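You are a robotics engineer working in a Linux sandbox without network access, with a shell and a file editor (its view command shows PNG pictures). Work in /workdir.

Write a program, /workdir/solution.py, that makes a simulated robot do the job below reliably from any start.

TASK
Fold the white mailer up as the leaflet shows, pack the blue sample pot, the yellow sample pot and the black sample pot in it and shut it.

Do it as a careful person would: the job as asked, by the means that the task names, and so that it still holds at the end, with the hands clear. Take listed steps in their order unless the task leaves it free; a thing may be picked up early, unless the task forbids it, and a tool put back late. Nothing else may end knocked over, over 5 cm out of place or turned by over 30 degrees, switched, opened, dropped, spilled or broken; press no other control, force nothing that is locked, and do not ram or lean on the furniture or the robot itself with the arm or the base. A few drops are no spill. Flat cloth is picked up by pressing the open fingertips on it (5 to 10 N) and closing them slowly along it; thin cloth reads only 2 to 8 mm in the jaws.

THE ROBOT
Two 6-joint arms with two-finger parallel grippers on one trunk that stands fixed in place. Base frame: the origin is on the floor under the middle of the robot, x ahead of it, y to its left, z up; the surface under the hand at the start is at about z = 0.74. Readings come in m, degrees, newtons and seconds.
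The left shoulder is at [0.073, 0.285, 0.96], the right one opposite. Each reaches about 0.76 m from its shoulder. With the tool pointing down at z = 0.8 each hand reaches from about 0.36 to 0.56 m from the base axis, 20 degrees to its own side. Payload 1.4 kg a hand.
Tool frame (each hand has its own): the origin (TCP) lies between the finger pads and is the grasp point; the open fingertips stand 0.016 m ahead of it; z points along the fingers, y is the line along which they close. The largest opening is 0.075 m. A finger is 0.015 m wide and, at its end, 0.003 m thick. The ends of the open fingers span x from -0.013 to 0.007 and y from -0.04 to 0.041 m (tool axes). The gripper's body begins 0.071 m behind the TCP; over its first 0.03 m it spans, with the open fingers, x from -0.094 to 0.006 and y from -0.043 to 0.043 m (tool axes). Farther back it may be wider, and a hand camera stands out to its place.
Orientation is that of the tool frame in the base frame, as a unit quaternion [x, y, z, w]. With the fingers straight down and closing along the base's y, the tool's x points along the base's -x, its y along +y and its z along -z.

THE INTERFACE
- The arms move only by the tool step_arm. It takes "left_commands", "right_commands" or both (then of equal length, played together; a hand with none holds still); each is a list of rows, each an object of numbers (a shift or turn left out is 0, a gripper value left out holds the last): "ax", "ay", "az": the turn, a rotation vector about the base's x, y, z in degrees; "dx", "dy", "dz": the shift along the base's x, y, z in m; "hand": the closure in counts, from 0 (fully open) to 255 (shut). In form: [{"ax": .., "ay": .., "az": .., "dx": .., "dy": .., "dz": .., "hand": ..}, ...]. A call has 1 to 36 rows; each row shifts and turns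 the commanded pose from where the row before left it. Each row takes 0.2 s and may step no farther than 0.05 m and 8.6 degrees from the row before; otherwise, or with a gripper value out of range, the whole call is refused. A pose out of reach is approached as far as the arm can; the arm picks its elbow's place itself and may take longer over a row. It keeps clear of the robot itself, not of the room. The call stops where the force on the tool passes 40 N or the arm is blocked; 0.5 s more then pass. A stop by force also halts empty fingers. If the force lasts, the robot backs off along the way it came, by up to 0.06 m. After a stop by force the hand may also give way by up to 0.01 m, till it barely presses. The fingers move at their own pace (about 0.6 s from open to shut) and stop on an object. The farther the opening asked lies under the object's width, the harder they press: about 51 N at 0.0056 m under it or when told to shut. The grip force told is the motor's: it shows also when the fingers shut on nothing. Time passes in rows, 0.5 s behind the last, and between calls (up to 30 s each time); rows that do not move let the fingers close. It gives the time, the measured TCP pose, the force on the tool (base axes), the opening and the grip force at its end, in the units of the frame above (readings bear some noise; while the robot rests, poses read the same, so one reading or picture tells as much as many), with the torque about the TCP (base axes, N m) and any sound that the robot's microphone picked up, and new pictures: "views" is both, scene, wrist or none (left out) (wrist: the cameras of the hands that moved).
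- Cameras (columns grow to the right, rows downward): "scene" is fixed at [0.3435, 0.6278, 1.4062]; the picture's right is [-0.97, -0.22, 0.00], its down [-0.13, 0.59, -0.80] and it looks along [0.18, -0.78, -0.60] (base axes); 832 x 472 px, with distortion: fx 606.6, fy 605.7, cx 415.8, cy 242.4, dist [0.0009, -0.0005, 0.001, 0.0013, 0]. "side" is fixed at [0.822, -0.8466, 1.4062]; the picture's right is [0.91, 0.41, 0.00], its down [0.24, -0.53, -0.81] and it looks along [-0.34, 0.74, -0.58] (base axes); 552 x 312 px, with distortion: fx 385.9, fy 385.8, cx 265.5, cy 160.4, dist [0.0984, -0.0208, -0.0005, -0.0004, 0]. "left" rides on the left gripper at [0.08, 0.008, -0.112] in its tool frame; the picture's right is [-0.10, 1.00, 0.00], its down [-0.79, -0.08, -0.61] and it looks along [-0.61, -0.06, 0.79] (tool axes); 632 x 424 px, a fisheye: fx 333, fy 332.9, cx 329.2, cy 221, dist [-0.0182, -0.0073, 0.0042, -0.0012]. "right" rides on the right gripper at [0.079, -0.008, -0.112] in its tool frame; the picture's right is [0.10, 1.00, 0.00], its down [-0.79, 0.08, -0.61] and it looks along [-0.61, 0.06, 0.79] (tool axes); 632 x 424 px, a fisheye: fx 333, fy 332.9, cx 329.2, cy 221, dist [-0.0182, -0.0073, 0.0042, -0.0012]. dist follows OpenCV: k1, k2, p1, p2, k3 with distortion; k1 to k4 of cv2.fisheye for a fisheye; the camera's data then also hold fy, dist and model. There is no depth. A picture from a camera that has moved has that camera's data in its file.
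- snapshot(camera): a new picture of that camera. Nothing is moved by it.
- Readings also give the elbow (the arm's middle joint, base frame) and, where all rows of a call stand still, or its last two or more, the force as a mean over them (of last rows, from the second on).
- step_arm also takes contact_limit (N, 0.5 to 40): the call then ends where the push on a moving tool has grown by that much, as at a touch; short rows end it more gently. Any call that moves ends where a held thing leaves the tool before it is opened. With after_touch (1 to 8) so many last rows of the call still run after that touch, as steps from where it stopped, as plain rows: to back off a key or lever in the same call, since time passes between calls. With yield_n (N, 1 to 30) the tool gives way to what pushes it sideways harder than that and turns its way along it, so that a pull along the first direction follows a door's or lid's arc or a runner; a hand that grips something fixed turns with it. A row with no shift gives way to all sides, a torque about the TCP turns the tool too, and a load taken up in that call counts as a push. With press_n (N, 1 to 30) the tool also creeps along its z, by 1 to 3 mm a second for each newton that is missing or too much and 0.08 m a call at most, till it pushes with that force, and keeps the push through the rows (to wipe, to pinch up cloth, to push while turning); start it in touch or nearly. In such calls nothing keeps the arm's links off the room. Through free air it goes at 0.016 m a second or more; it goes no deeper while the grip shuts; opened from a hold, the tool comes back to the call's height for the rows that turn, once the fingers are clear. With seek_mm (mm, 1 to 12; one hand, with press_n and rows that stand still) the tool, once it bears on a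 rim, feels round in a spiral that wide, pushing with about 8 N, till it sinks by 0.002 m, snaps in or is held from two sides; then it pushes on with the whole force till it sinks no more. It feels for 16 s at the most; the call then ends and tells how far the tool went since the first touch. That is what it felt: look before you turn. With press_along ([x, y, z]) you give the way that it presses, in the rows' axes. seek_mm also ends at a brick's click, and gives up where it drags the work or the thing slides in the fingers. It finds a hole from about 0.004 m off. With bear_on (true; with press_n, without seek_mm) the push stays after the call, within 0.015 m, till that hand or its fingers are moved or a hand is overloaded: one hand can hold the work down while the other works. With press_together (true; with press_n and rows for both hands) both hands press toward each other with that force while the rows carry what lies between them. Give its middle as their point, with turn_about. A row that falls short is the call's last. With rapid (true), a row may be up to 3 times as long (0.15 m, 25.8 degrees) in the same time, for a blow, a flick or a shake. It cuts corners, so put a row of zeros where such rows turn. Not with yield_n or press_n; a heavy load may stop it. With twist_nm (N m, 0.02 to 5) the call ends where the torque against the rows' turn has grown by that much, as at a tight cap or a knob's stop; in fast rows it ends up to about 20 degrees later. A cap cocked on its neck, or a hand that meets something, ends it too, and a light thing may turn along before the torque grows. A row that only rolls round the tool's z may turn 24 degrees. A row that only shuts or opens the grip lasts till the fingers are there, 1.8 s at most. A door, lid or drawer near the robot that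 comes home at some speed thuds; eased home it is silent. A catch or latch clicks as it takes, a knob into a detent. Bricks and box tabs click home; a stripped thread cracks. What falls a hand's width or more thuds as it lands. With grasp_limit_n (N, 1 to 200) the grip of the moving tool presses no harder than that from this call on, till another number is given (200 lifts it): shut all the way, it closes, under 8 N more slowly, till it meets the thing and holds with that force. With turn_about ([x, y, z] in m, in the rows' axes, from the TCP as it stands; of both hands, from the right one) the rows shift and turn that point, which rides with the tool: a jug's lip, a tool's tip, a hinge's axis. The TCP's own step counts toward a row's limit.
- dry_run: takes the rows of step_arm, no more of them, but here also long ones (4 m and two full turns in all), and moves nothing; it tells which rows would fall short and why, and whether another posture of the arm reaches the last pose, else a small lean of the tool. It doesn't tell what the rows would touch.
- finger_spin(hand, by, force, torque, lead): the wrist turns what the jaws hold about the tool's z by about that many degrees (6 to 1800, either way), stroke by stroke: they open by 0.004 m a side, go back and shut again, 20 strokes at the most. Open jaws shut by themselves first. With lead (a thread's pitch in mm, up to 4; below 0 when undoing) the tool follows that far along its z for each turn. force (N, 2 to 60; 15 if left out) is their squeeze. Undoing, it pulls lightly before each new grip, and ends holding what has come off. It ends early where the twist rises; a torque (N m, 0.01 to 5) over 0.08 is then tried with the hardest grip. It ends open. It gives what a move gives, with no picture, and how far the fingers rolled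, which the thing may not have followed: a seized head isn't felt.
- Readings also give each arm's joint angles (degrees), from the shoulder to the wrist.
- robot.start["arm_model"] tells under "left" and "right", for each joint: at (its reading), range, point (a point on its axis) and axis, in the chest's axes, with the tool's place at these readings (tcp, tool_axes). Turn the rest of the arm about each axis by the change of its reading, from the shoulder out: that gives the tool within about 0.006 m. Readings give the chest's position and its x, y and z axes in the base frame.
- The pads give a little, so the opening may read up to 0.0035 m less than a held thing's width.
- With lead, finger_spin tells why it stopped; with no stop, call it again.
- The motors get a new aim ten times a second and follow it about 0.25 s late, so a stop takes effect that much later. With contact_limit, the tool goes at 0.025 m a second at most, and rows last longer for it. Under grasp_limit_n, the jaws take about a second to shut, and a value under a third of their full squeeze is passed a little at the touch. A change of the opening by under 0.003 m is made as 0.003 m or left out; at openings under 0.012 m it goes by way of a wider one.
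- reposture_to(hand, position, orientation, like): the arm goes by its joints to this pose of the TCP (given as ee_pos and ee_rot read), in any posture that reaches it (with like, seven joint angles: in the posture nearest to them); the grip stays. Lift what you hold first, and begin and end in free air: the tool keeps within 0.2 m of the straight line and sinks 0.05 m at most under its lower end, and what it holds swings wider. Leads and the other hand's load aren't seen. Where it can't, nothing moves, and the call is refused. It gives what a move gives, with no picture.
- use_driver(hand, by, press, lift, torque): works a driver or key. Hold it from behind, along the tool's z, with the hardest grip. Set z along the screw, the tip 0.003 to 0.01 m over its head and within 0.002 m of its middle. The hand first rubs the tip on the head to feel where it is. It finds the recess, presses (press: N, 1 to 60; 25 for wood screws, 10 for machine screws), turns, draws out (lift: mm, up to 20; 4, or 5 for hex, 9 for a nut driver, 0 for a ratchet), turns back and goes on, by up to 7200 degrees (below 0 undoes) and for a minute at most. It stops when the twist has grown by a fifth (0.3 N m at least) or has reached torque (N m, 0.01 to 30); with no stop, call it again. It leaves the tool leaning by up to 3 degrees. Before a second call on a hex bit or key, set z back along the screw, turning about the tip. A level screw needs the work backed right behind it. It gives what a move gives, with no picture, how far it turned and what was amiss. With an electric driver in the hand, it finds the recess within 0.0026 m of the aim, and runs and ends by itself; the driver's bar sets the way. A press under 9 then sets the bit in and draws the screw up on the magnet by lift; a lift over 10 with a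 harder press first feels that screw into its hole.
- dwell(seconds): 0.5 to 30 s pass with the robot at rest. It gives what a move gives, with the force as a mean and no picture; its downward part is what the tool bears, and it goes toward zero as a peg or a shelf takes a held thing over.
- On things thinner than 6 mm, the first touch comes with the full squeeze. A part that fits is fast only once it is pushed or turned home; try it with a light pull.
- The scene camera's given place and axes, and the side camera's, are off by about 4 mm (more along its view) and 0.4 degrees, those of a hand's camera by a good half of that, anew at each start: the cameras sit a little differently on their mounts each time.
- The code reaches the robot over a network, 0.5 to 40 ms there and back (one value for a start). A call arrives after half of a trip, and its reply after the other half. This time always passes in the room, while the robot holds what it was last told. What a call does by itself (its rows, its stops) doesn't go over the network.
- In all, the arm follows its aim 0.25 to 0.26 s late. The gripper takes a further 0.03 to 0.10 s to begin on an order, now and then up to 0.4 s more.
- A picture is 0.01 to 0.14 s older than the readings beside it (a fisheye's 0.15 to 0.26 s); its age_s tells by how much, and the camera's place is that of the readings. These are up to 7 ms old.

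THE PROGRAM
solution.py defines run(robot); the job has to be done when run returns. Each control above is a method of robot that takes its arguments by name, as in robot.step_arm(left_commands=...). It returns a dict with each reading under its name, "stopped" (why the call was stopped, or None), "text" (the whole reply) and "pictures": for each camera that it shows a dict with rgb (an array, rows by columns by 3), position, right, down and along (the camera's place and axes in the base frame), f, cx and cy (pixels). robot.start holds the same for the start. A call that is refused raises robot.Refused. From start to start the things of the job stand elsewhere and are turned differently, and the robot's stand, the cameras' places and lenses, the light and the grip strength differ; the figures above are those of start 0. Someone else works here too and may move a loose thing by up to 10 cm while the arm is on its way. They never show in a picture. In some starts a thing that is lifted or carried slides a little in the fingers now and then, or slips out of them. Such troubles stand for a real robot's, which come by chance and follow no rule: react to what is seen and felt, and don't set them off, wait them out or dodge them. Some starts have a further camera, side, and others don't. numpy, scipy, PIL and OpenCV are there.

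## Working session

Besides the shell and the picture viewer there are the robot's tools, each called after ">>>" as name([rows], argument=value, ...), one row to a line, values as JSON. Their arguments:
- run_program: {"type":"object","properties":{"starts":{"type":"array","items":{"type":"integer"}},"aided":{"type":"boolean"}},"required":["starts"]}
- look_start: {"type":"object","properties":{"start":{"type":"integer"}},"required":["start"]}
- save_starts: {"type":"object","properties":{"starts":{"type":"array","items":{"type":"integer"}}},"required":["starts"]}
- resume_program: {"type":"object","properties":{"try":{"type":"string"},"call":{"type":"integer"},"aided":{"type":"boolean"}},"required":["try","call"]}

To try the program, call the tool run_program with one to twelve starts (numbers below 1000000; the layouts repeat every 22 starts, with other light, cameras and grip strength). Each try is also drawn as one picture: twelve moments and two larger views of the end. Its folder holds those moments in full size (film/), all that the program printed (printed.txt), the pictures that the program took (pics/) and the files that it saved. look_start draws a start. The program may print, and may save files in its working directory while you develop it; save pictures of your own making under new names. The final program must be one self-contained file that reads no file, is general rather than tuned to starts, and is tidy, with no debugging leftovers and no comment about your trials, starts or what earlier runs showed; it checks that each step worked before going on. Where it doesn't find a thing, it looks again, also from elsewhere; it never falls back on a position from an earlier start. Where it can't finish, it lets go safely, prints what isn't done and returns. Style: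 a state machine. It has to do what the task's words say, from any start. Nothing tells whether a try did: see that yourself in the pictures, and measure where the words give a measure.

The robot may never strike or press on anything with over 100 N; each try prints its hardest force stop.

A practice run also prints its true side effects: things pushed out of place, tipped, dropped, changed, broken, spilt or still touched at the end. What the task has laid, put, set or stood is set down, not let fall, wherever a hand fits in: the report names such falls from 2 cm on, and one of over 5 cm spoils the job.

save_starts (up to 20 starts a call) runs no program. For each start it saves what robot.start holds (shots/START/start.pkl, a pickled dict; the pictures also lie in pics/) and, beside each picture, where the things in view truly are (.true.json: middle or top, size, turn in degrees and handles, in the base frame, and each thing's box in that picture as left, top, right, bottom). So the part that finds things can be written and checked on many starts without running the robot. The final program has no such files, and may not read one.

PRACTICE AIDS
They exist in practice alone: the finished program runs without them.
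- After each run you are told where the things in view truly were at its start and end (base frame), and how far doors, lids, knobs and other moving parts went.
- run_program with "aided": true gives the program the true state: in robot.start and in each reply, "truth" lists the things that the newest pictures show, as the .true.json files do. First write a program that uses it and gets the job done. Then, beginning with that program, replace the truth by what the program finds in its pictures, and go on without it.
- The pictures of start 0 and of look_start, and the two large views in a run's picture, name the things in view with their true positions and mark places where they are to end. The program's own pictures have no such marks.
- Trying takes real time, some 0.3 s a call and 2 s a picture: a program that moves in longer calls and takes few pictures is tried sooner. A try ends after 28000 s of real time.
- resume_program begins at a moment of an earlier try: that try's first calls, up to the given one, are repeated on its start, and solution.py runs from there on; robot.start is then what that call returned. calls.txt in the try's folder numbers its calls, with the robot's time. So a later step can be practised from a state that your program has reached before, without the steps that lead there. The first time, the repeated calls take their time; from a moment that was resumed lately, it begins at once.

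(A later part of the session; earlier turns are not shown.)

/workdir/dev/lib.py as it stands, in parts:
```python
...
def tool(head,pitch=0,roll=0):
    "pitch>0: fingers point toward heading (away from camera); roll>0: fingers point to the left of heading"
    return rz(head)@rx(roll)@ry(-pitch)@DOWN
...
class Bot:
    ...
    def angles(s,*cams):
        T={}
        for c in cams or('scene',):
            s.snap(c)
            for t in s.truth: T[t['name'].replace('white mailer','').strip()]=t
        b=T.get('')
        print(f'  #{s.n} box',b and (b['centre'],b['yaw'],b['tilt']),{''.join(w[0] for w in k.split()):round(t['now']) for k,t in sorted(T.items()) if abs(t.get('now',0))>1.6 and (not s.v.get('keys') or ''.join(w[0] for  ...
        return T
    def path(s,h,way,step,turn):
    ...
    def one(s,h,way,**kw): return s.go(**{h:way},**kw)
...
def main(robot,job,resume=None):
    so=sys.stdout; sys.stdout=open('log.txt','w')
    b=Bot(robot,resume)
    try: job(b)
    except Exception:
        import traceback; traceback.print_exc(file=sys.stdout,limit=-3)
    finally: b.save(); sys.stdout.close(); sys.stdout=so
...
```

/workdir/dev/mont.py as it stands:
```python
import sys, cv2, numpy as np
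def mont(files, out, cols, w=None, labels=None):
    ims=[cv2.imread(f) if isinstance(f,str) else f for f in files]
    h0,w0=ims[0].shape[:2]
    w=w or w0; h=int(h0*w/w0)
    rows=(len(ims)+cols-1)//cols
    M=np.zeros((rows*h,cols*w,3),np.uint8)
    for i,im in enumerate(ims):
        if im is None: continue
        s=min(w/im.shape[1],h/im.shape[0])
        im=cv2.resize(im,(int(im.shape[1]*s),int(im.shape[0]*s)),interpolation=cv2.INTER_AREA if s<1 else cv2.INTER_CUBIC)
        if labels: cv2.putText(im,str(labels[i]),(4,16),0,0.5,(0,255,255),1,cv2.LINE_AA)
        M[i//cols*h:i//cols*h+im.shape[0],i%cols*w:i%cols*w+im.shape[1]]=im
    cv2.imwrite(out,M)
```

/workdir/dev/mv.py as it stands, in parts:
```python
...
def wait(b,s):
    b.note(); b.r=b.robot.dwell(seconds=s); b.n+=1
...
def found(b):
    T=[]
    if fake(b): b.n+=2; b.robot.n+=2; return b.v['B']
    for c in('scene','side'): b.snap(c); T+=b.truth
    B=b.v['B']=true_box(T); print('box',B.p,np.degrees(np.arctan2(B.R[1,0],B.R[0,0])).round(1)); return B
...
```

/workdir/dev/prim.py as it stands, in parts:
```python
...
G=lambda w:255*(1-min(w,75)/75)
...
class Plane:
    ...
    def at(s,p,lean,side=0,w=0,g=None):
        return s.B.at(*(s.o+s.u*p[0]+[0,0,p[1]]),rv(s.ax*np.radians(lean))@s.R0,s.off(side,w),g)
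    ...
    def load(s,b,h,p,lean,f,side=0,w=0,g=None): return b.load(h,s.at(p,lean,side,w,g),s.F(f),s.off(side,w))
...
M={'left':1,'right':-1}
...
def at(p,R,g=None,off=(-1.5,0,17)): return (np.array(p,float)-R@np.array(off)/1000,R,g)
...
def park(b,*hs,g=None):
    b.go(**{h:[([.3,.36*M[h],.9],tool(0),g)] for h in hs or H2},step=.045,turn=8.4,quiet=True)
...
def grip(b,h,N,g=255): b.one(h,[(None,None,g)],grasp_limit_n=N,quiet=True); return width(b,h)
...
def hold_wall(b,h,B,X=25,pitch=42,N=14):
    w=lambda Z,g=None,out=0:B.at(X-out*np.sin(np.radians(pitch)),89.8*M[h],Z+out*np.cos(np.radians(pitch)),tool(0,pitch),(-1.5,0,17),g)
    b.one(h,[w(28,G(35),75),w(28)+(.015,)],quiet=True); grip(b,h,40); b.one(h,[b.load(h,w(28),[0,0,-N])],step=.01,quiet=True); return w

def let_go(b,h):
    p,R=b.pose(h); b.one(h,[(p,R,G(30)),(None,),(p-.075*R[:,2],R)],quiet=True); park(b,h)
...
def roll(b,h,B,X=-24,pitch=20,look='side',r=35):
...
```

>>> resume_program(try="064_start4", call=330, aided=true)

```text
start 4: the program ran to its end; ended at 543 s after 11 calls; force stops 0; side effects: sample box left back ear is still touched; picture: runs/067_start4/film.png
truly, at the start (base frame, m): white mailer middle [0.427, -0.021, 0.741], turned -105.0 degrees; blue sample pot middle [0.575, 0.373, 0.752], turned 164.0 degrees; white mailer inside top [0.431, -0.022, 0.743], turned -105.0 degrees; yellow sample pot middle [0.455, -0.353, 0.752], turned 140.0 degrees; black sample pot middle [0.515, -0.263, 0.752], turned 137.0 degrees; white mailer right inner wall middle [0.377, -0.209, 0.741], turned to 0.0 degrees (shut 90.0, open 0.0); white mailer right wall top middle [0.386, -0.176, 0.741], turned to 0.0 degrees (shut 90.0, open 0.0); white mailer left front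 ear middle [0.369, 0.116, 0.741], turned to -0.0 degrees (shut 90.0, open 0.0); white mailer right outer wall middle [0.395, -0.142, 0.741], turned to 0.0 degrees (shut 90.0, open 0.0); white mailer right front ear middle [0.308, -0.111, 0.741], turned to -0.0 degrees (shut 90.0, open 0.0); white mailer front wall middle [0.338, 0.003, 0.741], turned to 0.0 degrees (shut 90.0, open 0.0); white mailer right back ear middle [0.486, -0.158, 0.741], turned to 0.0 degrees (shut 90.0, open 0.0); white mailer left outer wall middle [0.459, 0.1, 0.741], turned to 0.0 degrees (shut 90.0, open 0.0); white mailer left wall top middle [0.468, 0.133, 0.741], turned to 0.0 degrees (shut 90.0, open 0.0); white mailer left inner wall middle [0.477, 0.166, 0.741], turned to 0.0 degrees (shut 90.0, open 0.0); white mailer back wall middle [0.517, -0.045, 0.741], turned to -0.0 degrees (shut 90.0, open 0.0)
truly, at the end (base frame, m): white mailer middle [0.389, 0.01, 0.742], turned -91.0 degrees; blue sample pot middle [0.575, 0.373, 0.752], turned 164.0 degrees; white mailer inside top [0.393, 0.01, 0.743], turned -91.0 degrees; yellow sample pot middle [0.455, -0.353, 0.752], turned 140.0 degrees; black sample pot middle [0.363, -0.425, 0.752], turned 110.0 degrees; white mailer left back ear middle [0.426, 0.098, 0.772], turned to 91.9 degrees (shut 90.0, open 0.0); white mailer left outer wall middle [0.391, 0.125, 0.764], turned to 46.4 degrees (shut 90.0, open 0.0); white mailer left front ear middle [0.356, 0.102, 0.773], turned to 87.8 degrees (shut 90.0, open 0.0); white mailer left wall top middle [0.392, 0.148, 0.79], turned to 21.7 degrees (shut 90.0, open 0.0); white mailer right wall top middle [0.387, -0.08, 0.805], turned to 76.9 degrees (shut 90.0, open 0.0); white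 mailer left inner wall middle [0.392, 0.16, 0.823], turned to 1.3 degrees (shut 90.0, open 0.0); white mailer right front ear middle [0.352, -0.079, 0.773], turned to 89.6 degrees (shut 90.0, open 0.0); white mailer right inner wall middle [0.387, -0.076, 0.775], turned to 102.3 degrees (shut 90.0, open 0.0); white mailer right outer wall middle [0.387, -0.084, 0.773], turned to 89.7 degrees (shut 90.0, open 0.0); white mailer right lid wing middle [0.452, -0.097, 0.865], turned to 1.3 degrees (shut 90.0, open 0.0); white mailer left lid wing middle [0.457, 0.114, 0.865], turned to 1.1 degrees (shut 90.0, open 0.0)
truly, parts that move: white mailer right inner wall turns from 90 (shut) to 0 (open) degrees: 0 at the start, 0 to 105.1 on the way, 102.3 at the end; white mailer right wall top turns from 90 (shut) to 0 (open) degrees: 0 at the start, 0 to 98.8 on the way, 76.9 at the end; white mailer left front ear turns from 90 (shut) to 0 (open) degrees: -0 at the start, -0 to 87.9 on the way, 87.8 at the end; white mailer right outer wall turns from 90 (shut) to 0 (open) degrees: 0 at the start, 0 to 90.4 on the way, 89.7 at the end; white mailer right front ear turns from 90 (shut) to 0 (open) degrees: -0 at the start, -0 to 90 on the way, 89.6 at the end; white mailer front wall turns from 90 (shut) to 0 (open) degrees: 0 at the start, 0 to 88.8 on the way, 88.2 at the end; white mailer right back ear turns from 90 (shut) to 0 (open) degrees: 0 at the start, 0 to 89.7 on the way, 89.6 at the end; white mailer left outer wall turns from 90 (shut) to 0 (open) degrees: 0 at the start, 0 to 46.5 on the way, 46.4 at the end
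```

```bash
cd /workdir; python3 dev/v.py -k side -c 5 -w 320 -s="-20:" | cut -c1-200
```

```text
/workdir/runs/067_start4
[-35.5  46.   -0.2   0.7] [ 8.5 45.6] [-0.4  0.1  3.8] 44.0  #334 box ([0.388, 0.009, 0.741], -91.0, 0) {'fw': 89, 'low': 46, 'lwt': 22, 'riw': 50, 'row': 86, 'rwt': 79}
[-36.2  16.3   4.1   1.3] [ 1.2 15.5] [-2.1 -1.6  4.3] 37.4  #336 box ([0.389, 0.009, 0.741], -91.0, 0) {'fw': 89, 'low': 46, 'lwt': 22, 'riw': 52, 'row': 90, 'rwt': 99}
#337 r (-19 -89 18) e=(4 2 6) F=(-1 1 2) w=8.9
[-9.  16.2  4.1 -0.8] [-0.1 16.3] [-0.6  1.1  2. ] 8.9  #338 box ([0.389, 0.01, 0.741], -91.0, 0) {'fw': 88, 'low': 46, 'lwt': 22, 'riw': 105, 'row': 90, 'rwt': 75}
[-14.6  96.8  -0.4  -0.7] [11.3 97.1] [ 1.6  2.6 -1. ] 25.9  #341 box ([0.389, 0.01, 0.742], -91.0, 0) {'low': 46, 'lwt': 22, 'riw': 102, 'row': 90, 'rwt': 77}
Traceback (most recent call last):
  File "/workdir/dev/lib.py", line 167, in main
    try: job(b)
         ~~~^^^
  File "solution.py", line 6, in job
    roll(b,'right',B); park(b,'right'); let_go(b,'left'); B=found(b)
    ~~~~^^^^^^^^^^^^^
  File "/workdir/dev/prim.py", line 161, in roll
    if b.v['clicks']==n and not fake(b): raise Halt('no click')
                                         ^^^^^^^^^^^^^^^^^^^^^^
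lib.Halt: no click
```

```bash
cd /workdir; cat >> dev/prim.py <<'E'
def seat(b,h,B,X=-20,N=14,pitch=16,look='side'):
    m=M[h]; P=Plane(B,(X,93.2*m),(0,m),0,pitch)
    b.one(h,[P.at((-5,85),0,g=255),(None,),P.at((-5,72),0)],quiet=True); b.one(h,[P.at((-5,66),0),P.load(b,h,(-5,66),0,(0,-N))],step=.005); b.angles(look)
    b.one(h,[P.at((-5,66),0),P.at((-5,100),0)],quiet=True); b.angles(look)
E
sed -i "s/    if b.v\['clicks'\]==n and not fake(b): raise Halt('no click')/    seat(b,h,B,look=look)/" dev/prim.py
cat > solution.py <<'E'
import sys; sys.path.insert(0,'/workdir/dev')
from prim import *
def run(robot): main(robot,job,resume=('067_start4',341))
def job(b):
    B=b.v['B']
    seat(b,'right',B); park(b,'right'); let_go(b,'left'); B=found(b)
    w=hold_wall(b,'right',B,N=9); B=found(b)
    roll(b,'left',B,look='scene'); park(b,'left'); let_go(b,'right'); b.angles('side','scene')
E
python3 dev/fake.py 4
```

```text
calls 377 ok
```

>>> resume_program(try="067_start4", call=341, aided=true)

```text
start 4: the program ran to its end; ended at 590 s after 36 calls; force stops 0; side effects: none; picture: runs/068_start4/film.png
truly, at the start (base frame, m): white mailer middle [0.427, -0.021, 0.741], turned -105.0 degrees; blue sample pot middle [0.575, 0.373, 0.752], turned 164.0 degrees; white mailer inside top [0.431, -0.022, 0.743], turned -105.0 degrees; yellow sample pot middle [0.455, -0.353, 0.752], turned 140.0 degrees; black sample pot middle [0.515, -0.263, 0.752], turned 137.0 degrees; white mailer right inner wall middle [0.377, -0.209, 0.741], turned to 0.0 degrees (shut 90.0, open 0.0); white mailer right wall top middle [0.386, -0.176, 0.741], turned to 0.0 degrees (shut 90.0, open 0.0); white mailer left front ear middle [0.369, 0.116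, 0.741], turned to -0.0 degrees (shut 90.0, open 0.0); white mailer right outer wall middle [0.395, -0.142, 0.741], turned to 0.0 degrees (shut 90.0, open 0.0); white mailer right front ear middle [0.308, -0.111, 0.741], turned to -0.0 degrees (shut 90.0, open 0.0); white mailer front wall middle [0.338, 0.003, 0.741], turned to 0.0 degrees (shut 90.0, open 0.0); white mailer right back ear middle [0.486, -0.158, 0.741], turned to 0.0 degrees (shut 90.0, open 0.0); white mailer left outer wall middle [0.459, 0.1, 0.741], turned to 0.0 degrees (shut 90.0, open 0.0); white mailer left wall top middle [0.468, 0.133, 0.741], turned to 0.0 degrees (shut 90.0, open 0.0); white mailer left inner wall middle [0.477, 0.166, 0.741], turned to 0.0 degrees (shut 90.0, open 0.0); white mailer back wall middle [0.517, -0.045, 0.741], turned to -0.0 degrees (shut 90.0, open 0.0)
truly, at the end (base frame, m): white mailer middle [0.382, 0.026, 0.741], turned -88.0 degrees; blue sample pot middle [0.575, 0.373, 0.752], turned 164.0 degrees; white mailer inside top [0.386, 0.026, 0.743], turned -88.0 degrees; yellow sample pot middle [0.455, -0.353, 0.752], turned 140.0 degrees; black sample pot middle [0.363, -0.425, 0.752], turned 110.0 degrees; white mailer left lid wing middle [0.448, 0.134, 0.865], turned to 1.1 degrees (shut 90.0, open 0.0); white mailer left wall top middle [0.379, 0.116, 0.806], turned to 69.5 degrees (shut 90.0, open 0.0); white mailer left front ear middle [0.345, 0.115, 0.772], turned to 89.6 degrees (shut 90.0, open 0.0); white mailer left outer wall middle [0.379, 0.119, 0.773], turned to 89.8 degrees (shut 90.0, open 0.0); white mailer left inner wall middle [0.379, 0.112, 0.776], turned to 108.8 degrees (shut 90.0, open 0.0); white mailer left back ear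 middle [0.415, 0.117, 0.773], turned to 89.6 degrees (shut 90.0, open 0.0); white mailer right wall top middle [0.385, -0.064, 0.805], turned to 85.3 degrees (shut 90.0, open 0.0); white mailer right lid wing middle [0.455, -0.077, 0.865], turned to 1.2 degrees (shut 90.0, open 0.0); white mailer right front ear middle [0.351, -0.066, 0.772], turned to 89.5 degrees (shut 90.0, open 0.0); white mailer right outer wall middle [0.385, -0.068, 0.773], turned to 89.6 degrees (shut 90.0, open 0.0); white mailer right inner wall middle [0.385, -0.061, 0.774], turned to 94.1 degrees (shut 90.0, open 0.0)
truly, parts that move: white mailer right inner wall turns from 90 (shut) to 0 (open) degrees: 0 at the start, 0 to 105.1 on the way, 94.1 at the end; white mailer right wall top turns from 90 (shut) to 0 (open) degrees: 0 at the start, 0 to 98.8 on the way, 85.3 at the end; white mailer left front ear turns from 90 (shut) to 0 (open) degrees: -0 at the start, -0 to 90 on the way, 89.6 at the end; white mailer right outer wall turns from 90 (shut) to 0 (open) degrees: 0 at the start, 0 to 90.4 on the way, 89.6 at the end; white mailer right front ear turns from 90 (shut) to 0 (open) degrees: -0 at the start, -0 to 90 on the way, 89.5 at the end; white mailer front wall turns from 90 (shut) to 0 (open) degrees: 0 at the start, 0 to 89.9 on the way, 89.9 at the end; white mailer right back ear turns from 90 (shut) to 0 (open) degrees: 0 at the start, 0 to 90 on the way, 89.5 at the end; white mailer left outer wall turns from 90 (shut) to 0 (open) degrees: 0 at the start, 0 to 90.4 on the way, 89.8 at the end
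```

```bash
cd /workdir; python3 dev/v.py -k side -c 5 -w 320 -s="-20:" | cut -c1-200
```

```text
/workdir/runs/068_start4
#343 r (-21 -86 66) e=(25 20 35) F=(-0 0 16) w=0.0 heard: click, click
  #344 box ([0.389, 0.01, 0.741], -91.0, 0) {'bw': 89, 'low': 46, 'lwt': 22, 'riw': 94, 'row': 90, 'rwt': 85}
  #346 box ([0.389, 0.01, 0.742], -91.0, 0) {'bw': 89, 'low': 46, 'lwt': 22, 'riw': 94, 'row': 90, 'rwt': 86}
box [0.381 0.024 0.74 ] 1.8
box [0.381 0.026 0.74 ] 1.9
[-33.7  43.1  -2.1   0.7] [10.7 42.6] [ 1.  -0.4  3.3] 44.4  #360 box ([0.381, 0.026, 0.741], -88.0, 0) {'fw': 90, 'liw': 51, 'low': 87, 'lwt': 82, 'riw': 95, 'row': 90, 'rwt': 86}
[-36.3  14.4  -6.    1.4] [ 1.1 13.6] [-1.9  0.6  4. ] 37.4  #362 box ([0.382, 0.026, 0.741], -88.0, 0) {'fw': 90, 'liw': 53, 'low': 89, 'lwt': 98, 'riw': 95, 'row': 90, 'rwt': 86}
#363 l (-17 90 16) e=(6 -2 4) F=(1 -1 1) w=8.9
[-8.  14.3 -6.4 -0.7] [ 0.9 14.4] [ 0.8 -1.3  1.4] 8.9  #364 box ([0.382, 0.026, 0.741], -88.0, 0) {'fw': 90, 'liw': 109, 'low': 90, 'lwt': 71, 'riw': 95, 'row': 90, 'rwt': 86}
[-17.   97.5  -2.5  -0.3] [ 9.6 97.6] [-3.9  1.6 -1. ] 26.6  #367 box ([0.382, 0.026, 0.741], -88.0, 0) {'liw': 109, 'low': 90, 'lwt': 70, 'riw': 95, 'row': 90, 'rwt': 86}
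#369 l (-17 88 69) e=(29 -18 32) F=(2 -1 16) w=0.0
  #370 box ([0.382, 0.026, 0.741], -88.0, 0) {'liw': 109, 'low': 90, 'lwt': 70, 'riw': 95, 'row': 90, 'rwt': 86}
  #372 box ([0.382, 0.026, 0.741], -88.0, 0) {'liw': 109, 'low': 90, 'lwt': 70, 'riw': 95, 'row': 90, 'rwt': 86}
  #377 box ([0.382, 0.026, 0.741], -88.0, 0) {'liw': 109, 'low': 90, 'lwt': 70, 'riw': 94, 'row': 90, 'rwt': 85}
```

```bash
cd /workdir; cat > solution.py <<'E'
import sys; sys.path.insert(0,'/workdir/dev')
from prim import *
def run(robot): main(robot,job,resume=('068_start4',372))
def job(b):
    B=b.v['B']; h='left'; m=1
    P=Plane(B,(-18,93.2*m),(0,m),-90*m,0); w=lambda Z:B.at(-18,86*m,Z,tool(-90*m,0),(-1.5,0,17))
    b.one(h,[w(100),w(74)]); n=b.v['clicks']
    for N in(6,12,18,24,30):
        b.one(h,[b.load(h,w(67),[0,0,-N])],step=.005); b.angles('scene')
        if b.v['clicks']>n: break
    b.one(h,[w(66),w(110)]); b.angles('scene'); park(b,h); let_go(b,'right'); b.angles('side','scene')
E
python3 dev/fake.py 4
```

```text
calls 390 ok#373/14 {'hh': (0, 7, (7, 12))}
#384/5 {'hh': (9, 4, (8, 12))}
```

```bash
cd /workdir; sed -i "s/h='left'; m=1$/h='left'; m=1; let_go(b,'right')/; s/park(b,h); let_go(b,'right');/park(b,h);/" solution.py; python3 dev/fake.py 4
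```

```text
calls 390 ok
```

>>> resume_program(try="068_start4", call=372, aided=true)

```text
start 4: the program ran to its end; ended at 602 s after 18 calls; force stops 0; side effects: none; picture: runs/069_start4/film.png
truly, at the start (base frame, m): white mailer middle [0.427, -0.021, 0.741], turned -105.0 degrees; blue sample pot middle [0.575, 0.373, 0.752], turned 164.0 degrees; white mailer inside top [0.431, -0.022, 0.743], turned -105.0 degrees; yellow sample pot middle [0.455, -0.353, 0.752], turned 140.0 degrees; black sample pot middle [0.515, -0.263, 0.752], turned 137.0 degrees; white mailer right inner wall middle [0.377, -0.209, 0.741], turned to 0.0 degrees (shut 90.0, open 0.0); white mailer right wall top middle [0.386, -0.176, 0.741], turned to 0.0 degrees (shut 90.0, open 0.0); white mailer left front ear middle [0.369, 0.116, 0.741], turned to -0.0 degrees (shut 90.0, open 0.0); white mailer right outer wall middle [0.395, -0.142, 0.741], turned to 0.0 degrees (shut 90.0, open 0.0); white mailer right front ear middle [0.308, -0.111, 0.741], turned to -0.0 degrees (shut 90.0, open 0.0); white mailer front wall middle [0.338, 0.003, 0.741], turned to 0.0 degrees (shut 90.0, open 0.0); white mailer right back ear middle [0.486, -0.158, 0.741], turned to 0.0 degrees (shut 90.0, open 0.0); white mailer left outer wall middle [0.459, 0.1, 0.741], turned to 0.0 degrees (shut 90.0, open 0.0); white mailer left wall top middle [0.468, 0.133, 0.741], turned to 0.0 degrees (shut 90.0, open 0.0); white mailer left inner wall middle [0.477, 0.166, 0.741], turned to 0.0 degrees (shut 90.0, open 0.0); white mailer back wall middle [0.517, -0.045, 0.741], turned to -0.0 degrees (shut 90.0, open 0.0)
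truly, at the end (base frame, m): white mailer middle [0.389, 0.027, 0.741], turned -92.0 degrees; blue sample pot middle [0.575, 0.373, 0.752], turned 164.0 degrees; white mailer inside top [0.393, 0.027, 0.743], turned -92.0 degrees; yellow sample pot middle [0.455, -0.353, 0.752], turned 140.0 degrees; black sample pot middle [0.363, -0.425, 0.752], turned 110.0 degrees; white mailer left wall top middle [0.392, 0.118, 0.806], turned to 69.7 degrees (shut 90.0, open 0.0); white mailer left front ear middle [0.358, 0.119, 0.772], turned to 89.6 degrees (shut 90.0, open 0.0); white mailer left lid wing middle [0.462, 0.131, 0.865], turned to 1.1 degrees (shut 90.0, open 0.0); white mailer left outer wall middle [0.392, 0.121, 0.773], turned to 89.8 degrees (shut 90.0, open 0.0); white mailer left inner wall middle [0.392, 0.113, 0.776], turned to 108.4 degrees (shut 90.0, open 0.0); white mailer left back ear middle [0.428, 0.116, 0.773], turned to 89.6 degrees (shut 90.0, open 0.0); white mailer right lid wing middle [0.455, -0.08, 0.865], turned to 1.2 degrees (shut 90.0, open 0.0); white mailer right wall top middle [0.386, -0.063, 0.805], turned to 85.3 degrees (shut 90.0, open 0.0); white mailer right front ear middle [0.352, -0.062, 0.772], turned to 89.5 degrees (shut 90.0, open 0.0); white mailer right outer wall middle [0.386, -0.066, 0.773], turned to 89.6 degrees (shut 90.0, open 0.0); white mailer right inner wall middle [0.386, -0.059, 0.774], turned to 94.1 degrees (shut 90.0, open 0.0)
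truly, parts that move: white mailer right inner wall turns from 90 (shut) to 0 (open) degrees: 0 at the start, 0 to 102.3 on the way, 94.1 at the end; white mailer right wall top turns from 90 (shut) to 0 (open) degrees: 0 at the start, 0 to 85.9 on the way, 85.3 at the end; white mailer left front ear turns from 90 (shut) to 0 (open) degrees: -0 at the start, -0 to 90 on the way, 89.6 at the end; white mailer right outer wall turns from 90 (shut) to 0 (open) degrees: 0 at the start, 0 to 90.4 on the way, 89.6 at the end; white mailer right front ear turns from 90 (shut) to 0 (open) degrees: -0 at the start, -0 to 90 on the way, 89.5 at the end; white mailer front wall turns from 90 (shut) to 0 (open) degrees: 0 at the start, 0 to 89.9 on the way, 89.9 at the end; white mailer right back ear turns from 90 (shut) to 0 (open) degrees: 0 at the start, 0 to 0 on the way, 0 at the end; white mailer left outer wall turns from 90 (shut) to 0 (open) degrees: 0 at the start, 0 to 90.4 on the way, 89.8 at the end
```

```bash
cd /workdir; python3 dev/v.py -k side -c 5 -w 320 -s="-20:" | cut -c1-200
```

```text
/workdir/runs/069_start4
#375 l (-14 86 77) e=(3 0 2) F=(4 -3 -0) w=0.0
#376 l (-18 84 67) e=(6 -2 11) F=(-0 1 6) w=0.0
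  #377 box ([0.389, 0.027, 0.741], -92.0, 0) {'bw': 87, 'fw': 90, 'liw': 109, 'low': 90, 'lwt': 70, 'rwt': 85}
#378 l (-18 84 67) e=(12 -4 24) F=(2 -0 11) w=0.0
  #379 box ([0.389, 0.027, 0.741], -92.0, 0) {'bw': 87, 'fw': 90, 'liw': 108, 'low': 90, 'lwt': 70, 'rwt': 85}
#380 l (-19 85 66) e=(19 -5 36) F=(-1 1 16) w=0.0
  #381 box ([0.389, 0.027, 0.741], -92.0, 0) {'bw': 87, 'fw': 90, 'liw': 108, 'low': 90, 'lwt': 70, 'rwt': 85}
#382 l (-18 85 65) e=(25 -6 48) F=(-1 2 23) w=0.0
  #383 box ([0.389, 0.027, 0.741], -92.0, 0) {'bw': 87, 'fw': 90, 'liw': 108, 'low': 90, 'lwt': 70, 'rwt': 85}
#384 l (-22 86 60) e=(29 -6 56) F=(-1 0 29) w=0.0
  #385 box ([0.389, 0.027, 0.741], -92.0, 0) {'bw': 87, 'fw': 90, 'liw': 108, 'low': 90, 'lwt': 70, 'rwt': 85}
#386 l (-18 84 109) e=(0 -1 -2) F=(4 -3 -1) w=0.0
  #387 box ([0.389, 0.027, 0.741], -92.0, 0) {'bw': 87, 'fw': 90, 'liw': 108, 'low': 90, 'lwt': 70, 'rwt': 85}
  #390 box ([0.389, 0.027, 0.741], -92.0, 0) {'liw': 108, 'low': 90, 'lwt': 70, 'riw': 94, 'row': 90, 'rwt': 85}
```

```bash
cd /workdir; cat >> dev/prim.py <<'E'
def drag_down(b,h,P,look,S=12,N=22,Z=14):
    grip(b,h,S); b.one(h,[P.load(b,h,(-3.4,Z),0,(0,-N))],step=.006); b.angles(look)
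    b.one(h,[P.at((-3.4,10),0)],quiet=True); b.one(h,[P.at((-3.4,14),0,g=G(26)),(None,),P.at((-3.4,100),0)],grasp_limit_n=200,quiet=True); b.angles(look)
E
cat > solution.py <<'E'
import sys; sys.path.insert(0,'/workdir/dev')
from prim import *
def run(robot): main(robot,job,resume=('068_start4',364))
def job(b):
    B=b.v['B']; h='left'; m=1
    P=Plane(B,(-24,93.2*m),(0,m),0,20); n=b.v['clicks']
    drag_down(b,h,P,'scene',Z=10)
    if b.v['clicks']==n: seat(b,h,B,look='scene')
    park(b,h); let_go(b,'right'); b.angles('side','scene')
E
python3 dev/fake.py 4
```

```text
calls 380 ok
```

>>> resume_program(try="068_start4", call=364, aided=true)

```text
start 4: the program ran to its end; ended at 595 s after 16 calls; force stops 0; side effects: none; picture: runs/070_start4/film.png
truly, at the start (base frame, m): white mailer middle [0.427, -0.021, 0.741], turned -105.0 degrees; blue sample pot middle [0.575, 0.373, 0.752], turned 164.0 degrees; white mailer inside top [0.431, -0.022, 0.743], turned -105.0 degrees; yellow sample pot middle [0.455, -0.353, 0.752], turned 140.0 degrees; black sample pot middle [0.515, -0.263, 0.752], turned 137.0 degrees; white mailer right inner wall middle [0.377, -0.209, 0.741], turned to 0.0 degrees (shut 90.0, open 0.0); white mailer right wall top middle [0.386, -0.176, 0.741], turned to 0.0 degrees (shut 90.0, open 0.0); white mailer left front ear middle [0.369, 0.116, 0.741], turned to -0.0 degrees (shut 90.0, open 0.0); white mailer right outer wall middle [0.395, -0.142, 0.741], turned to 0.0 degrees (shut 90.0, open 0.0); white mailer right front ear middle [0.308, -0.111, 0.741], turned to -0.0 degrees (shut 90.0, open 0.0); white mailer front wall middle [0.338, 0.003, 0.741], turned to 0.0 degrees (shut 90.0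, open 0.0); white mailer right back ear middle [0.486, -0.158, 0.741], turned to 0.0 degrees (shut 90.0, open 0.0); white mailer left outer wall middle [0.459, 0.1, 0.741], turned to 0.0 degrees (shut 90.0, open 0.0); white mailer left wall top middle [0.468, 0.133, 0.741], turned to 0.0 degrees (shut 90.0, open 0.0); white mailer left inner wall middle [0.477, 0.166, 0.741], turned to 0.0 degrees (shut 90.0, open 0.0); white mailer back wall middle [0.517, -0.045, 0.741], turned to -0.0 degrees (shut 90.0, open 0.0)
truly, at the end (base frame, m): white mailer middle [0.382, 0.026, 0.741], turned -88.0 degrees; blue sample pot middle [0.575, 0.373, 0.752], turned 164.0 degrees; white mailer inside top [0.386, 0.026, 0.743], turned -88.0 degrees; yellow sample pot middle [0.455, -0.353, 0.752], turned 140.0 degrees; black sample pot middle [0.363, -0.425, 0.752], turned 110.0 degrees; white mailer left lid wing middle [0.448, 0.134, 0.865], turned to 1.1 degrees (shut 90.0, open 0.0); white mailer left wall top middle [0.379, 0.116, 0.806], turned to 69.6 degrees (shut 90.0, open 0.0); white mailer left front ear middle [0.345, 0.115, 0.772], turned to 89.6 degrees (shut 90.0, open 0.0); white mailer left outer wall middle [0.379, 0.119, 0.773], turned to 89.8 degrees (shut 90.0, open 0.0); white mailer left inner wall middle [0.379, 0.112, 0.776], turned to 108.7 degrees (shut 90.0, open 0.0); white mailer left back ear middle [0.415, 0.117, 0.773], turned to 89.6 degrees (shut 90.0, open 0.0); white mailer right wall top middle [0.385, -0.064, 0.805], turned to 85.3 degrees (shut 90.0, open 0.0); white mailer right front ear middle [0.351, -0.066, 0.772], turned to 89.5 degrees (shut 90.0, open 0.0); white mailer right lid wing middle [0.455, -0.077, 0.865], turned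 to 1.2 degrees (shut 90.0, open 0.0); white mailer right outer wall middle [0.386, -0.068, 0.773], turned to 89.6 degrees (shut 90.0, open 0.0); white mailer right inner wall middle [0.385, -0.061, 0.774], turned to 94.0 degrees (shut 90.0, open 0.0)
truly, parts that move: white mailer right inner wall turns from 90 (shut) to 0 (open) degrees: 0 at the start, 0 to 102.3 on the way, 94 at the end; white mailer right wall top turns from 90 (shut) to 0 (open) degrees: 0 at the start, 0 to 85.9 on the way, 85.3 at the end; white mailer left front ear turns from 90 (shut) to 0 (open) degrees: -0 at the start, -0 to 90 on the way, 89.6 at the end; white mailer right outer wall turns from 90 (shut) to 0 (open) degrees: 0 at the start, 0 to 90.4 on the way, 89.6 at the end; white mailer right front ear turns from 90 (shut) to 0 (open) degrees: -0 at the start, -0 to 90 on the way, 89.5 at the end; white mailer front wall turns from 90 (shut) to 0 (open) degrees: 0 at the start, 0 to 89.9 on the way, 89.9 at the end; white mailer right back ear turns from 90 (shut) to 0 (open) degrees: 0 at the start, 0 to 0 on the way, 0 at the end; white mailer left outer wall turns from 90 (shut) to 0 (open) degrees: 0 at the start, 0 to 90.4 on the way, 89.8 at the end
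```

```bash
cd /workdir; python3 dev/v.py -k side,scene -c 4 -w 400 -s="-2:" | cut -c1-200
```

```text
/workdir/runs/070_start4
#366 l (-21 90 10) e=(56 -33 44) F=(-3 4 28) w=8.9
  #367 box ([0.382, 0.026, 0.741], -88.0, 0) {'fw': 90, 'liw': 109, 'low': 90, 'lwt': 71, 'riw': 95, 'row': 90, 'rwt': 86}
  #370 box ([0.382, 0.026, 0.741], -88.0, 0) {'bw': 87, 'liw': 109, 'low': 90, 'lwt': 70, 'riw': 95, 'row': 90, 'rwt': 86}
#372 l (-18 88 68) e=(28 -18 32) F=(-1 4 16) w=0.0
  #373 box ([0.382, 0.026, 0.741], -88.0, 0) {'bw': 87, 'liw': 109, 'low': 90, 'lwt': 70, 'riw': 95, 'row': 90, 'rwt': 86}
  #375 box ([0.382, 0.026, 0.741], -88.0, 0) {'liw': 109, 'low': 90, 'lwt': 70, 'riw': 95, 'row': 90, 'rwt': 86}
  #380 box ([0.382, 0.026, 0.741], -88.0, 0) {'liw': 109, 'low': 90, 'lwt': 70, 'riw': 94, 'row': 90, 'rwt': 85}
```

```bash
cd /workdir; cat >> dev/prim.py <<'E'
def wedge(b,h,B,X=-24,pitch=18,lean=12,w=20,look='side'):
    m=M[h]; P=Plane(B,(X,93.2*m),(0,m),0,pitch); t=np.tan(np.radians(lean))
    at=lambda Z,out=0,g=None:P.at((1.5+(65-Z)*t+out,Z),-lean,1,w,g)
    b.one(h,[at(95,9,G(w)),at(75,7),at(52,3)],quiet=True); n=b.v['clicks']
    for Z in(36,28,22,16,10):
        b.one(h,[at(Z)],step=.003,grasp_limit_n=8); b.angles(look)
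    b.one(h,[at(14,0,G(30)),(None,),at(60,4),at(100,10)],grasp_limit_n=200,quiet=True); b.angles(look)
E
cat > solution.py <<'E'
import sys; sys.path.insert(0,'/workdir/dev')
from prim import *
def run(robot): main(robot,job,resume=('070_start4',380))
def job(b):
    B=b.v['B']; h='left'; m=1; n=b.v['clicks']
    wedge(b,h,B,look='scene')
    seat(b,h,B,look='scene')
    park(b,h); b.angles('side','scene')
E
python3 dev/fake.py 4
```

```text
calls 401 ok
```

>>> resume_program(try="070_start4", call=380, aided=true)

```text
start 4: the program ran to its end; ended at 614 s after 21 calls; force stops 0; side effects: sample box left side is still touched; sample box left inner is still touched; picture: runs/071_start4/film.png
truly, at the start (base frame, m): white mailer middle [0.427, -0.021, 0.741], turned -105.0 degrees; blue sample pot middle [0.575, 0.373, 0.752], turned 164.0 degrees; white mailer inside top [0.431, -0.022, 0.743], turned -105.0 degrees; yellow sample pot middle [0.455, -0.353, 0.752], turned 140.0 degrees; black sample pot middle [0.515, -0.263, 0.752], turned 137.0 degrees; white mailer right inner wall middle [0.377, -0.209, 0.741], turned to 0.0 degrees (shut 90.0, open 0.0); white mailer right wall top middle [0.386, -0.176, 0.741], turned to 0.0 degrees (shut 90.0, open 0.0); white mailer left front ear middle [0.369, 0.116, 0.741], turned to -0.0 degrees (shut 90.0, open 0.0); white mailer right outer wall middle [0.395, -0.142, 0.741], turned to 0.0 degrees (shut 90.0, open 0.0); white mailer right front ear middle [0.308, -0.111, 0.741], turned to -0.0 degrees (shut 90.0, open 0.0); white mailer front wall middle [0.338, 0.003, 0.741], turned to 0.0 degrees (shut 90.0, open 0.0); white mailer right back ear middle [0.486, -0.158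, 0.741], turned to 0.0 degrees (shut 90.0, open 0.0); white mailer left outer wall middle [0.459, 0.1, 0.741], turned to 0.0 degrees (shut 90.0, open 0.0); white mailer left wall top middle [0.468, 0.133, 0.741], turned to 0.0 degrees (shut 90.0, open 0.0); white mailer left inner wall middle [0.477, 0.166, 0.741], turned to 0.0 degrees (shut 90.0, open 0.0); white mailer back wall middle [0.517, -0.045, 0.741], turned to -0.0 degrees (shut 90.0, open 0.0)
truly, at the end (base frame, m): white mailer middle [0.317, 0.273, 0.839], turned -90.0 degrees; blue sample pot middle [0.575, 0.373, 0.752], turned 164.0 degrees; white mailer inside top [0.321, 0.273, 0.838], turned -90.0 degrees; yellow sample pot middle [0.455, -0.353, 0.752], turned 140.0 degrees; black sample pot middle [0.363, -0.425, 0.752], turned 110.0 degrees; white mailer left front ear middle [0.299, 0.362, 0.882], turned to 89.6 degrees (shut 90.0, open 0.0); white mailer left inner wall middle [0.332, 0.36, 0.87], turned to 110.6 degrees (shut 90.0, open 0.0); white mailer left wall top middle [0.345, 0.362, 0.897], turned to 69.5 degrees (shut 90.0, open 0.0); white mailer left outer wall middle [0.33, 0.366, 0.868], turned to 90.0 degrees (shut 90.0, open 0.0); white mailer front wall middle [0.275, 0.272, 0.894], turned to 89.9 degrees (shut 90.0, open 0.0); white mailer left lid wing middle [0.431, 0.378, 0.921], turned to 1.1 degrees (shut 90.0, open 0.0); white mailer back wall middle [0.387, 0.273, 0.839], turned to 87.0 degrees (shut 90.0, open 0.0); white mailer lid middle [0.432, 0.273, 0.919], turned to 0.4 degrees (shut 90.0, open 0.0); white mailer right inner wall middle [0.331, 0.186, 0.867], turned to 94.1 degrees (shut 90.0, open 0.0); white mailer right wall top middle [0.345, 0.182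, 0.895], turned to 85.3 degrees (shut 90.0, open 0.0); white mailer right outer wall middle [0.331, 0.179, 0.867], turned to 89.6 degrees (shut 90.0, open 0.0)
truly, parts that move: white mailer right inner wall turns from 90 (shut) to 0 (open) degrees: 0 at the start, 0 to 94.6 on the way, 94.1 at the end; white mailer right wall top turns from 90 (shut) to 0 (open) degrees: 0 at the start, 0 to 85.9 on the way, 85.3 at the end; white mailer left front ear turns from 90 (shut) to 0 (open) degrees: -0 at the start, -0 to 89.9 on the way, 89.6 at the end; white mailer right outer wall turns from 90 (shut) to 0 (open) degrees: 0 at the start, 0 to 90.4 on the way, 89.6 at the end; white mailer right front ear turns from 90 (shut) to 0 (open) degrees: -0 at the start, -0 to 89.9 on the way, 89.5 at the end; white mailer front wall turns from 90 (shut) to 0 (open) degrees: 0 at the start, 0 to 89.9 on the way, 89.9 at the end; white mailer right back ear turns from 90 (shut) to 0 (open) degrees: 0 at the start, 0 to 89.9 on the way, 89.5 at the end; white mailer left outer wall turns from 90 (shut) to 0 (open) degrees: 0 at the start, 0 to 90.3 on the way, 90 at the end
```

```bash
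cd /workdir; python3 dev/v.py -k side,scene -c 4 -w 400 -s="-2:" | cut -c1-200
```

```text
/workdir/runs/071_start4
#382 l (-15 86 45) e=(7 -5 9) F=(-3 2 4) w=20.0
  #383 box ([0.386, 0.024, 0.743], -87.0, 2) {'bw': 87, 'fw': 90, 'liw': 109, 'low': 90, 'lwt': 70, 'riw': 94, 'rwt': 85}
#384 l (-15 85 34) e=(7 -7 7) F=(-0 1 2) w=20.0
  #385 box ([0.394, 0.022, 0.743], -84.0, 2) {'bw': 87, 'fw': 90, 'liw': 109, 'low': 90, 'lwt': 70, 'riw': 94, 'rwt': 85}
#386 l (-15 85 30) e=(7 -8 8) F=(0 0 2) w=20.0
  #387 box ([0.397, 0.022, 0.743], -83.0, 1) {'bw': 87, 'fw': 90, 'liw': 108, 'low': 90, 'lwt': 70, 'riw': 94, 'rwt': 85}
#388 l (-15 84 25) e=(7 -9 10) F=(-1 -1 2) w=20.0
  #389 box ([0.398, 0.022, 0.742], -82.0, 0) {'bw': 87, 'fw': 90, 'liw': 109, 'low': 90, 'lwt': 70, 'riw': 94, 'rwt': 85}
#390 l (-13 84 22) e=(9 -11 13) F=(-2 0 5) w=20.4
  #391 box ([0.4, 0.021, 0.741], -82.0, 0) {'bw': 86, 'fw': 90, 'liw': 109, 'low': 90, 'lwt': 69, 'riw': 94, 'rwt': 85}
  #393 box ([0.386, 0.048, 0.775], -89.0, 19) {'bw': 87, 'fw': 90, 'liw': 83, 'low': 87, 'lwt': 65, 'riw': 94}
#395 l (-24 92 54) e=(22 -14 18) F=(-4 2 8) w=8.5
  #396 box ([0.38, 0.029, 0.754], -87.0, 12) {'bw': 87, 'fw': 90, 'liw': 110, 'low': 90, 'lwt': 70, 'riw': 94, 'rwt': 85}
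  #398 box ([0.383, 0.027, 0.795], -88.0, 11) {'bw': 87, 'fw': 90, 'liw': 111, 'low': 90, 'lwt': 70, 'riw': 94}
  #401 box ([0.317, 0.273, 0.839], -90.0, 26) {'bw': 87, 'fw': 90, 'liw': 111, 'low': 90, 'lwt': 70, 'riw': 94}
```

```bash
cd /workdir; cat > dev/tab.py <<'E'
import pickle,sys,glob,numpy as np
for run in sys.argv[1:]:
    last={}
    for s in pickle.load(open(glob.glob(f'/workdir/runs/{run}*')[0]+'/shots.pkl','rb')):
        T={''.join(w[0] for w in t['name'].replace('white mailer','').split()):t.get('now') for t in s['truth'] or []}
        for k in 'lr':
            if all(T.get(k+x) is not None for x in('ow','wt','iw')) and T[k+'iw']>60:
                a=np.radians(np.cumsum([T[k+x] for x in('ow','wt','iw')])); L=np.array([63,6.9,63.9]); o=(T[k+'ow'],T[k+'wt'],T[k+'iw'])
                if last.get(k) is None or np.abs(np.subtract(last[k],o)).max()>.25: print(run,s['n'],k,o,round(L@np.cos(a),2),round(1.5+L@np.sin(a),2),T.get(k+'fe'),T.get(k+'be'),T.get('bw'))
                last[k]=o
E
python3 dev/tab.py 059 060 066 067 068 070 071
```

```text
059 396 r (88.8, 88.5, 71.3) -28.89 5.32 89.5 None 89.2
059 398 r (89.6, 80.4, 98.9) -7.58 1.81 89.5 None 89.1
059 400 r (90.3, 81.1, 99.2) -6.48 1.63 89.8 None 89.1
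059 404 r (89.8, 81.2, 99.2) -6.37 1.68 89.6 None 89.1
059 406 r (89.6, 81.3, 98.0) -7.6 1.7 89.5 None 89.1
060 411 r (89.6, 81.3, 98.0) -7.6 1.7 89.5 None None
060 417 r (90.2, 81.8, 98.6) -6.38 1.56 89.7 None 89.1
060 422 r (90.1, 82.3, 98.1) -6.39 1.51 89.7 None 89.0
060 426 l (90.4, 17.9, 91.2) -62.84 49.72 90.0 90.0 89.0
060 428 l (90.4, 14.9, 115.9) -50.34 29.06 90.0 90.0 89.0
060 430 l (90.4, 13.0, 139.3) -31.35 14.43 90.0 90.0 87.7
060 432 l (90.5, 52.8, 124.4) -8.65 4.77 90.0 90.0 87.8
060 434 l (89.6, 41.3, 120.9) -24.04 9.01 89.5 89.5 87.8
060 439 l (50.6, 23.8, 71.6) -11.13 92.56 88.1 89.3 None
060 439 r (89.5, 89.7, 89.6) -7.69 0.71 89.5 None None
066 345 r (90.4, 70.6, 102.8) -13.87 3.22 90.0 90.2 None
067 338 r (90.0, 75.2, 105.1) -6.34 2.36 89.6 89.6 None
067 341 r (89.7, 76.9, 102.3) -7.61 2.21 89.6 None None
068 344 r (90.4, 85.4, 93.9) -7.66 1.1 90.0 90.0 88.6
068 346 r (89.6, 85.5, 93.8) -7.66 1.2 89.5 None 88.6
068 355 r (90.3, 85.6, 94.8) -6.43 1.1 89.8 89.9 88.6
068 364 l (90.0, 70.7, 109.4) -6.4 2.88 89.6 89.6 None
068 367 l (89.9, 69.5, 109.1) -8.02 3.05 89.6 None None
068 370 l (89.8, 69.8, 108.7) -8.14 3.03 89.6 89.6 None
068 376 r (89.6, 85.3, 94.1) -7.55 1.22 89.5 None None
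070 367 l (90.0, 71.3, 108.9) -6.31 2.81 89.6 89.6 None
070 367 r (90.3, 85.8, 94.6) -6.43 1.07 89.8 None None
070 370 l (89.9, 69.5, 109.0) -8.13 3.05 89.6 None 86.7
070 373 l (89.8, 69.8, 108.6) -8.25 3.04 89.6 89.6 86.7
070 379 r (89.6, 85.3, 94.0) -7.66 1.22 89.5 None None
071 383 l (89.8, 69.6, 108.6) -8.47 3.07 89.6 89.6 86.7
071 391 l (90.1, 69.1, 108.6) -9.01 3.1 89.7 89.7 86.5
071 393 l (87.2, 65.1, 82.6) -39.77 15.35 89.4 89.4 87.1
071 396 l (90.3, 70.2, 109.8) -6.5 2.9 89.9 89.9 87.0
071 398 l (90.0, 69.5, 110.6) -6.35 3.02 89.6 89.6 87.0
```

```bash
cd /workdir; cat > solution.py <<'E'
import sys; sys.path.insert(0,'/workdir/dev')
from prim import *
def run(robot): main(robot,job,resume=('068_start4',364))
def job(b):
    B=b.v['B']; h='left'; m=1
    P=Plane(B,(-24,93.2*m),(0,m),0,20); n=b.v['clicks']; look='scene'
    for S in(6,3):
        print(grip(b,h,S)); wait(b,1.5); b.angles(look)
    b.one(h,[P.load(b,h,(-3.4,10),0,(0,-6))],step=.004); b.angles(look)
    b.one(h,[P.at((-3.4,12),0)],quiet=True);b.angles(look)
    b.one(h,[P.at((-3.4,14),0,g=G(26)),(None,)],quiet=True); b.one(h,[P.at((-3.4,100),0)],grasp_limit_n=200,quiet=True); b.angles(look)
    if b.v['clicks']==n: seat(b,h,B,look='scene')
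    park(b,h); let_go(b,'right'); b.angles('side','scene')
E
python3 dev/fake.py 4
```

```text
calls 387 ok
```

>>> resume_program(try="068_start4", call=364, aided=true)

```text
start 4: the program ran to its end; ended at 598 s after 23 calls; force stops 0; side effects: none; picture: runs/072_start4/film.png
truly, at the start (base frame, m): white mailer middle [0.427, -0.021, 0.741], turned -105.0 degrees; blue sample pot middle [0.575, 0.373, 0.752], turned 164.0 degrees; white mailer inside top [0.431, -0.022, 0.743], turned -105.0 degrees; yellow sample pot middle [0.455, -0.353, 0.752], turned 140.0 degrees; black sample pot middle [0.515, -0.263, 0.752], turned 137.0 degrees; white mailer right inner wall middle [0.377, -0.209, 0.741], turned to 0.0 degrees (shut 90.0, open 0.0); white mailer right wall top middle [0.386, -0.176, 0.741], turned to 0.0 degrees (shut 90.0, open 0.0); white mailer left front ear middle [0.369, 0.116, 0.741], turned to -0.0 degrees (shut 90.0, open 0.0); white mailer right outer wall middle [0.395, -0.142, 0.741], turned to 0.0 degrees (shut 90.0, open 0.0); white mailer right front ear middle [0.308, -0.111, 0.741], turned to -0.0 degrees (shut 90.0, open 0.0); white mailer front wall middle [0.338, 0.003, 0.741], turned to 0.0 degrees (shut 90.0, open 0.0); white mailer right back ear middle [0.486, -0.158, 0.741], turned to 0.0 degrees (shut 90.0, open 0.0); white mailer left outer wall middle [0.459, 0.1, 0.741], turned to 0.0 degrees (shut 90.0, open 0.0); white mailer left wall top middle [0.468, 0.133, 0.741], turned to 0.0 degrees (shut 90.0, open 0.0); white mailer left inner wall middle [0.477, 0.166, 0.741], turned to 0.0 degrees (shut 90.0, open 0.0); white mailer back wall middle [0.517, -0.045, 0.741], turned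 to -0.0 degrees (shut 90.0, open 0.0)
truly, at the end (base frame, m): white mailer middle [0.382, 0.026, 0.741], turned -88.0 degrees; blue sample pot middle [0.575, 0.373, 0.752], turned 164.0 degrees; white mailer inside top [0.386, 0.026, 0.743], turned -88.0 degrees; yellow sample pot middle [0.455, -0.353, 0.752], turned 140.0 degrees; black sample pot middle [0.363, -0.425, 0.752], turned 110.0 degrees; white mailer left lid wing middle [0.448, 0.134, 0.865], turned to 1.1 degrees (shut 90.0, open 0.0); white mailer left wall top middle [0.379, 0.116, 0.806], turned to 69.6 degrees (shut 90.0, open 0.0); white mailer left front ear middle [0.345, 0.115, 0.772], turned to 89.6 degrees (shut 90.0, open 0.0); white mailer left outer wall middle [0.379, 0.119, 0.773], turned to 89.8 degrees (shut 90.0, open 0.0); white mailer left inner wall middle [0.379, 0.112, 0.776], turned to 108.6 degrees (shut 90.0, open 0.0); white mailer left back ear middle [0.415, 0.117, 0.773], turned to 89.6 degrees (shut 90.0, open 0.0); white mailer right wall top middle [0.385, -0.064, 0.805], turned to 85.3 degrees (shut 90.0, open 0.0); white mailer right lid wing middle [0.455, -0.077, 0.865], turned to 1.2 degrees (shut 90.0, open 0.0); white mailer right front ear middle [0.351, -0.065, 0.772], turned to 89.5 degrees (shut 90.0, open 0.0); white mailer right outer wall middle [0.386, -0.068, 0.773], turned to 89.6 degrees (shut 90.0, open 0.0); white mailer right inner wall middle [0.385, -0.061, 0.774], turned to 94.0 degrees (shut 90.0, open 0.0)
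truly, parts that move: white mailer right inner wall turns from 90 (shut) to 0 (open) degrees: 0 at the start, 0 to 94.6 on the way, 94 at the end; white mailer right wall top turns from 90 (shut) to 0 (open) degrees: 0 at the start, 0 to 85.9 on the way, 85.3 at the end; white mailer left front ear turns from 90 (shut) to 0 (open) degrees: -0 at the start, -0 to 89.6 on the way, 89.6 at the end; white mailer right outer wall turns from 90 (shut) to 0 (open) degrees: 0 at the start, 0 to 90.4 on the way, 89.6 at the end; white mailer right front ear turns from 90 (shut) to 0 (open) degrees: -0 at the start, -0 to 89.9 on the way, 89.5 at the end; white mailer front wall turns from 90 (shut) to 0 (open) degrees: 0 at the start, 0 to 89.9 on the way, 89.9 at the end; white mailer right back ear turns from 90 (shut) to 0 (open) degrees: 0 at the start, 0 to 89.9 on the way, 89.5 at the end; white mailer left outer wall turns from 90 (shut) to 0 (open) degrees: 0 at the start, 0 to 90 on the way, 89.8 at the end
```

```bash
cd /workdir; grep -v "box" runs/072*/log.txt | cut -c1-150; sed -i 's/max()>.25/max()>.05/' dev/tab.py; python3 dev/tab.py 072 | grep " l "
```

```text
8.9
8.9
#371 l (-17 89 15) e=(20 -10 16) F=(-0 0 11) w=8.9
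#379 l (-18 87 68) e=(28 -19 32) F=(-1 -0 18) w=0.0
072 367 l (90.0, 70.7, 109.4) -6.4 2.88 89.6 89.6 None
072 377 l (89.9, 69.5, 109.0) -8.13 3.05 89.6 None 86.7
072 380 l (89.8, 69.9, 108.5) -8.26 3.03 89.6 89.6 86.7
072 382 l (89.8, 69.6, 108.7) -8.36 3.06 89.6 89.6 None
072 386 l (89.8, 69.6, 108.6) -8.47 3.07 89.6 89.6 None
```

```bash
cd /workdir; python3 - <<'E'
import pickle,glob
for run in('068','072','070','067','059'):
    for r in pickle.load(open(glob.glob(f'runs/{run}*')[0]+'/rec.pkl','rb')):
        h=r['hands'][0]
        if run=='068' and r['n']!=363 or run=='067' and r['n']!=337 or r['n']>373 and run!='059': continue
        print(run,r['n'],h,r['r'][h+'_gripper_width'],r['r'][h+'_finger_force'],r['r']['time_s'])
E
```

```text
068 363 left 0.0089 30.6 576.5
072 365 left 0.0089 30.8 577.3
072 368 left 0.0089 30.7 580.1
072 371 left 0.0089 30.8 584.0
072 373 left 0.0089 30.6 584.7
070 365 left 0.0089 30.8 577.3
070 366 left 0.0089 30.6 580.7
070 368 left 0.0089 31.4 582.0
070 369 left 0.0255 0.0 583.5
070 371 left 0.0 39.4 584.7
070 372 left 0.0 38.8 587.8
067 337 right 0.0089 26.4 540.7
059 395 right 0.03 0.9 602.3
059 397 right 0.0122 0.1 604.4
059 399 right 0.0089 21.2 605.4
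059 401 right 0.0089 20.9 608.6
059 403 right 0.0089 21.1 611.8
059 405 right 0.03 0.0 613.0
```

```bash
cd /workdir; cat > solution.py <<'E'
import sys; sys.path.insert(0,'/workdir/dev')
from prim import *
def run(robot): main(robot,job,resume=('068_start4',364))
def job(b):
    B=b.v['B']; h='left'; m=1
    P=Plane(B,(-24,93.2*m),(0,m),0,20); n=b.v['clicks']; look='scene'
    b.one(h,[P.at((-4,18),0,g=G(16)),(None,)]); b.angles(look)
    b.one(h,[(None,None,255)],grasp_limit_n=4); print(b.r['left_finger_force']); b.angles(look)
    b.one(h,[P.load(b,h,(-3.4,10),0,(0,-6))],step=.004); b.angles(look)
    b.one(h,[P.at((-3.4,12),0)],quiet=True);b.angles(look)
    b.one(h,[P.at((-3.4,14),0,g=G(26)),(None,)],quiet=True); b.one(h,[P.at((-3.4,100),0)],grasp_limit_n=200,quiet=True); b.angles(look)
    seat(b,h,B,look='scene')
    park(b,h); let_go(b,'right'); b.angles('side','scene')
E
python3 dev/fake.py 4
```

```text
calls 385 ok
```

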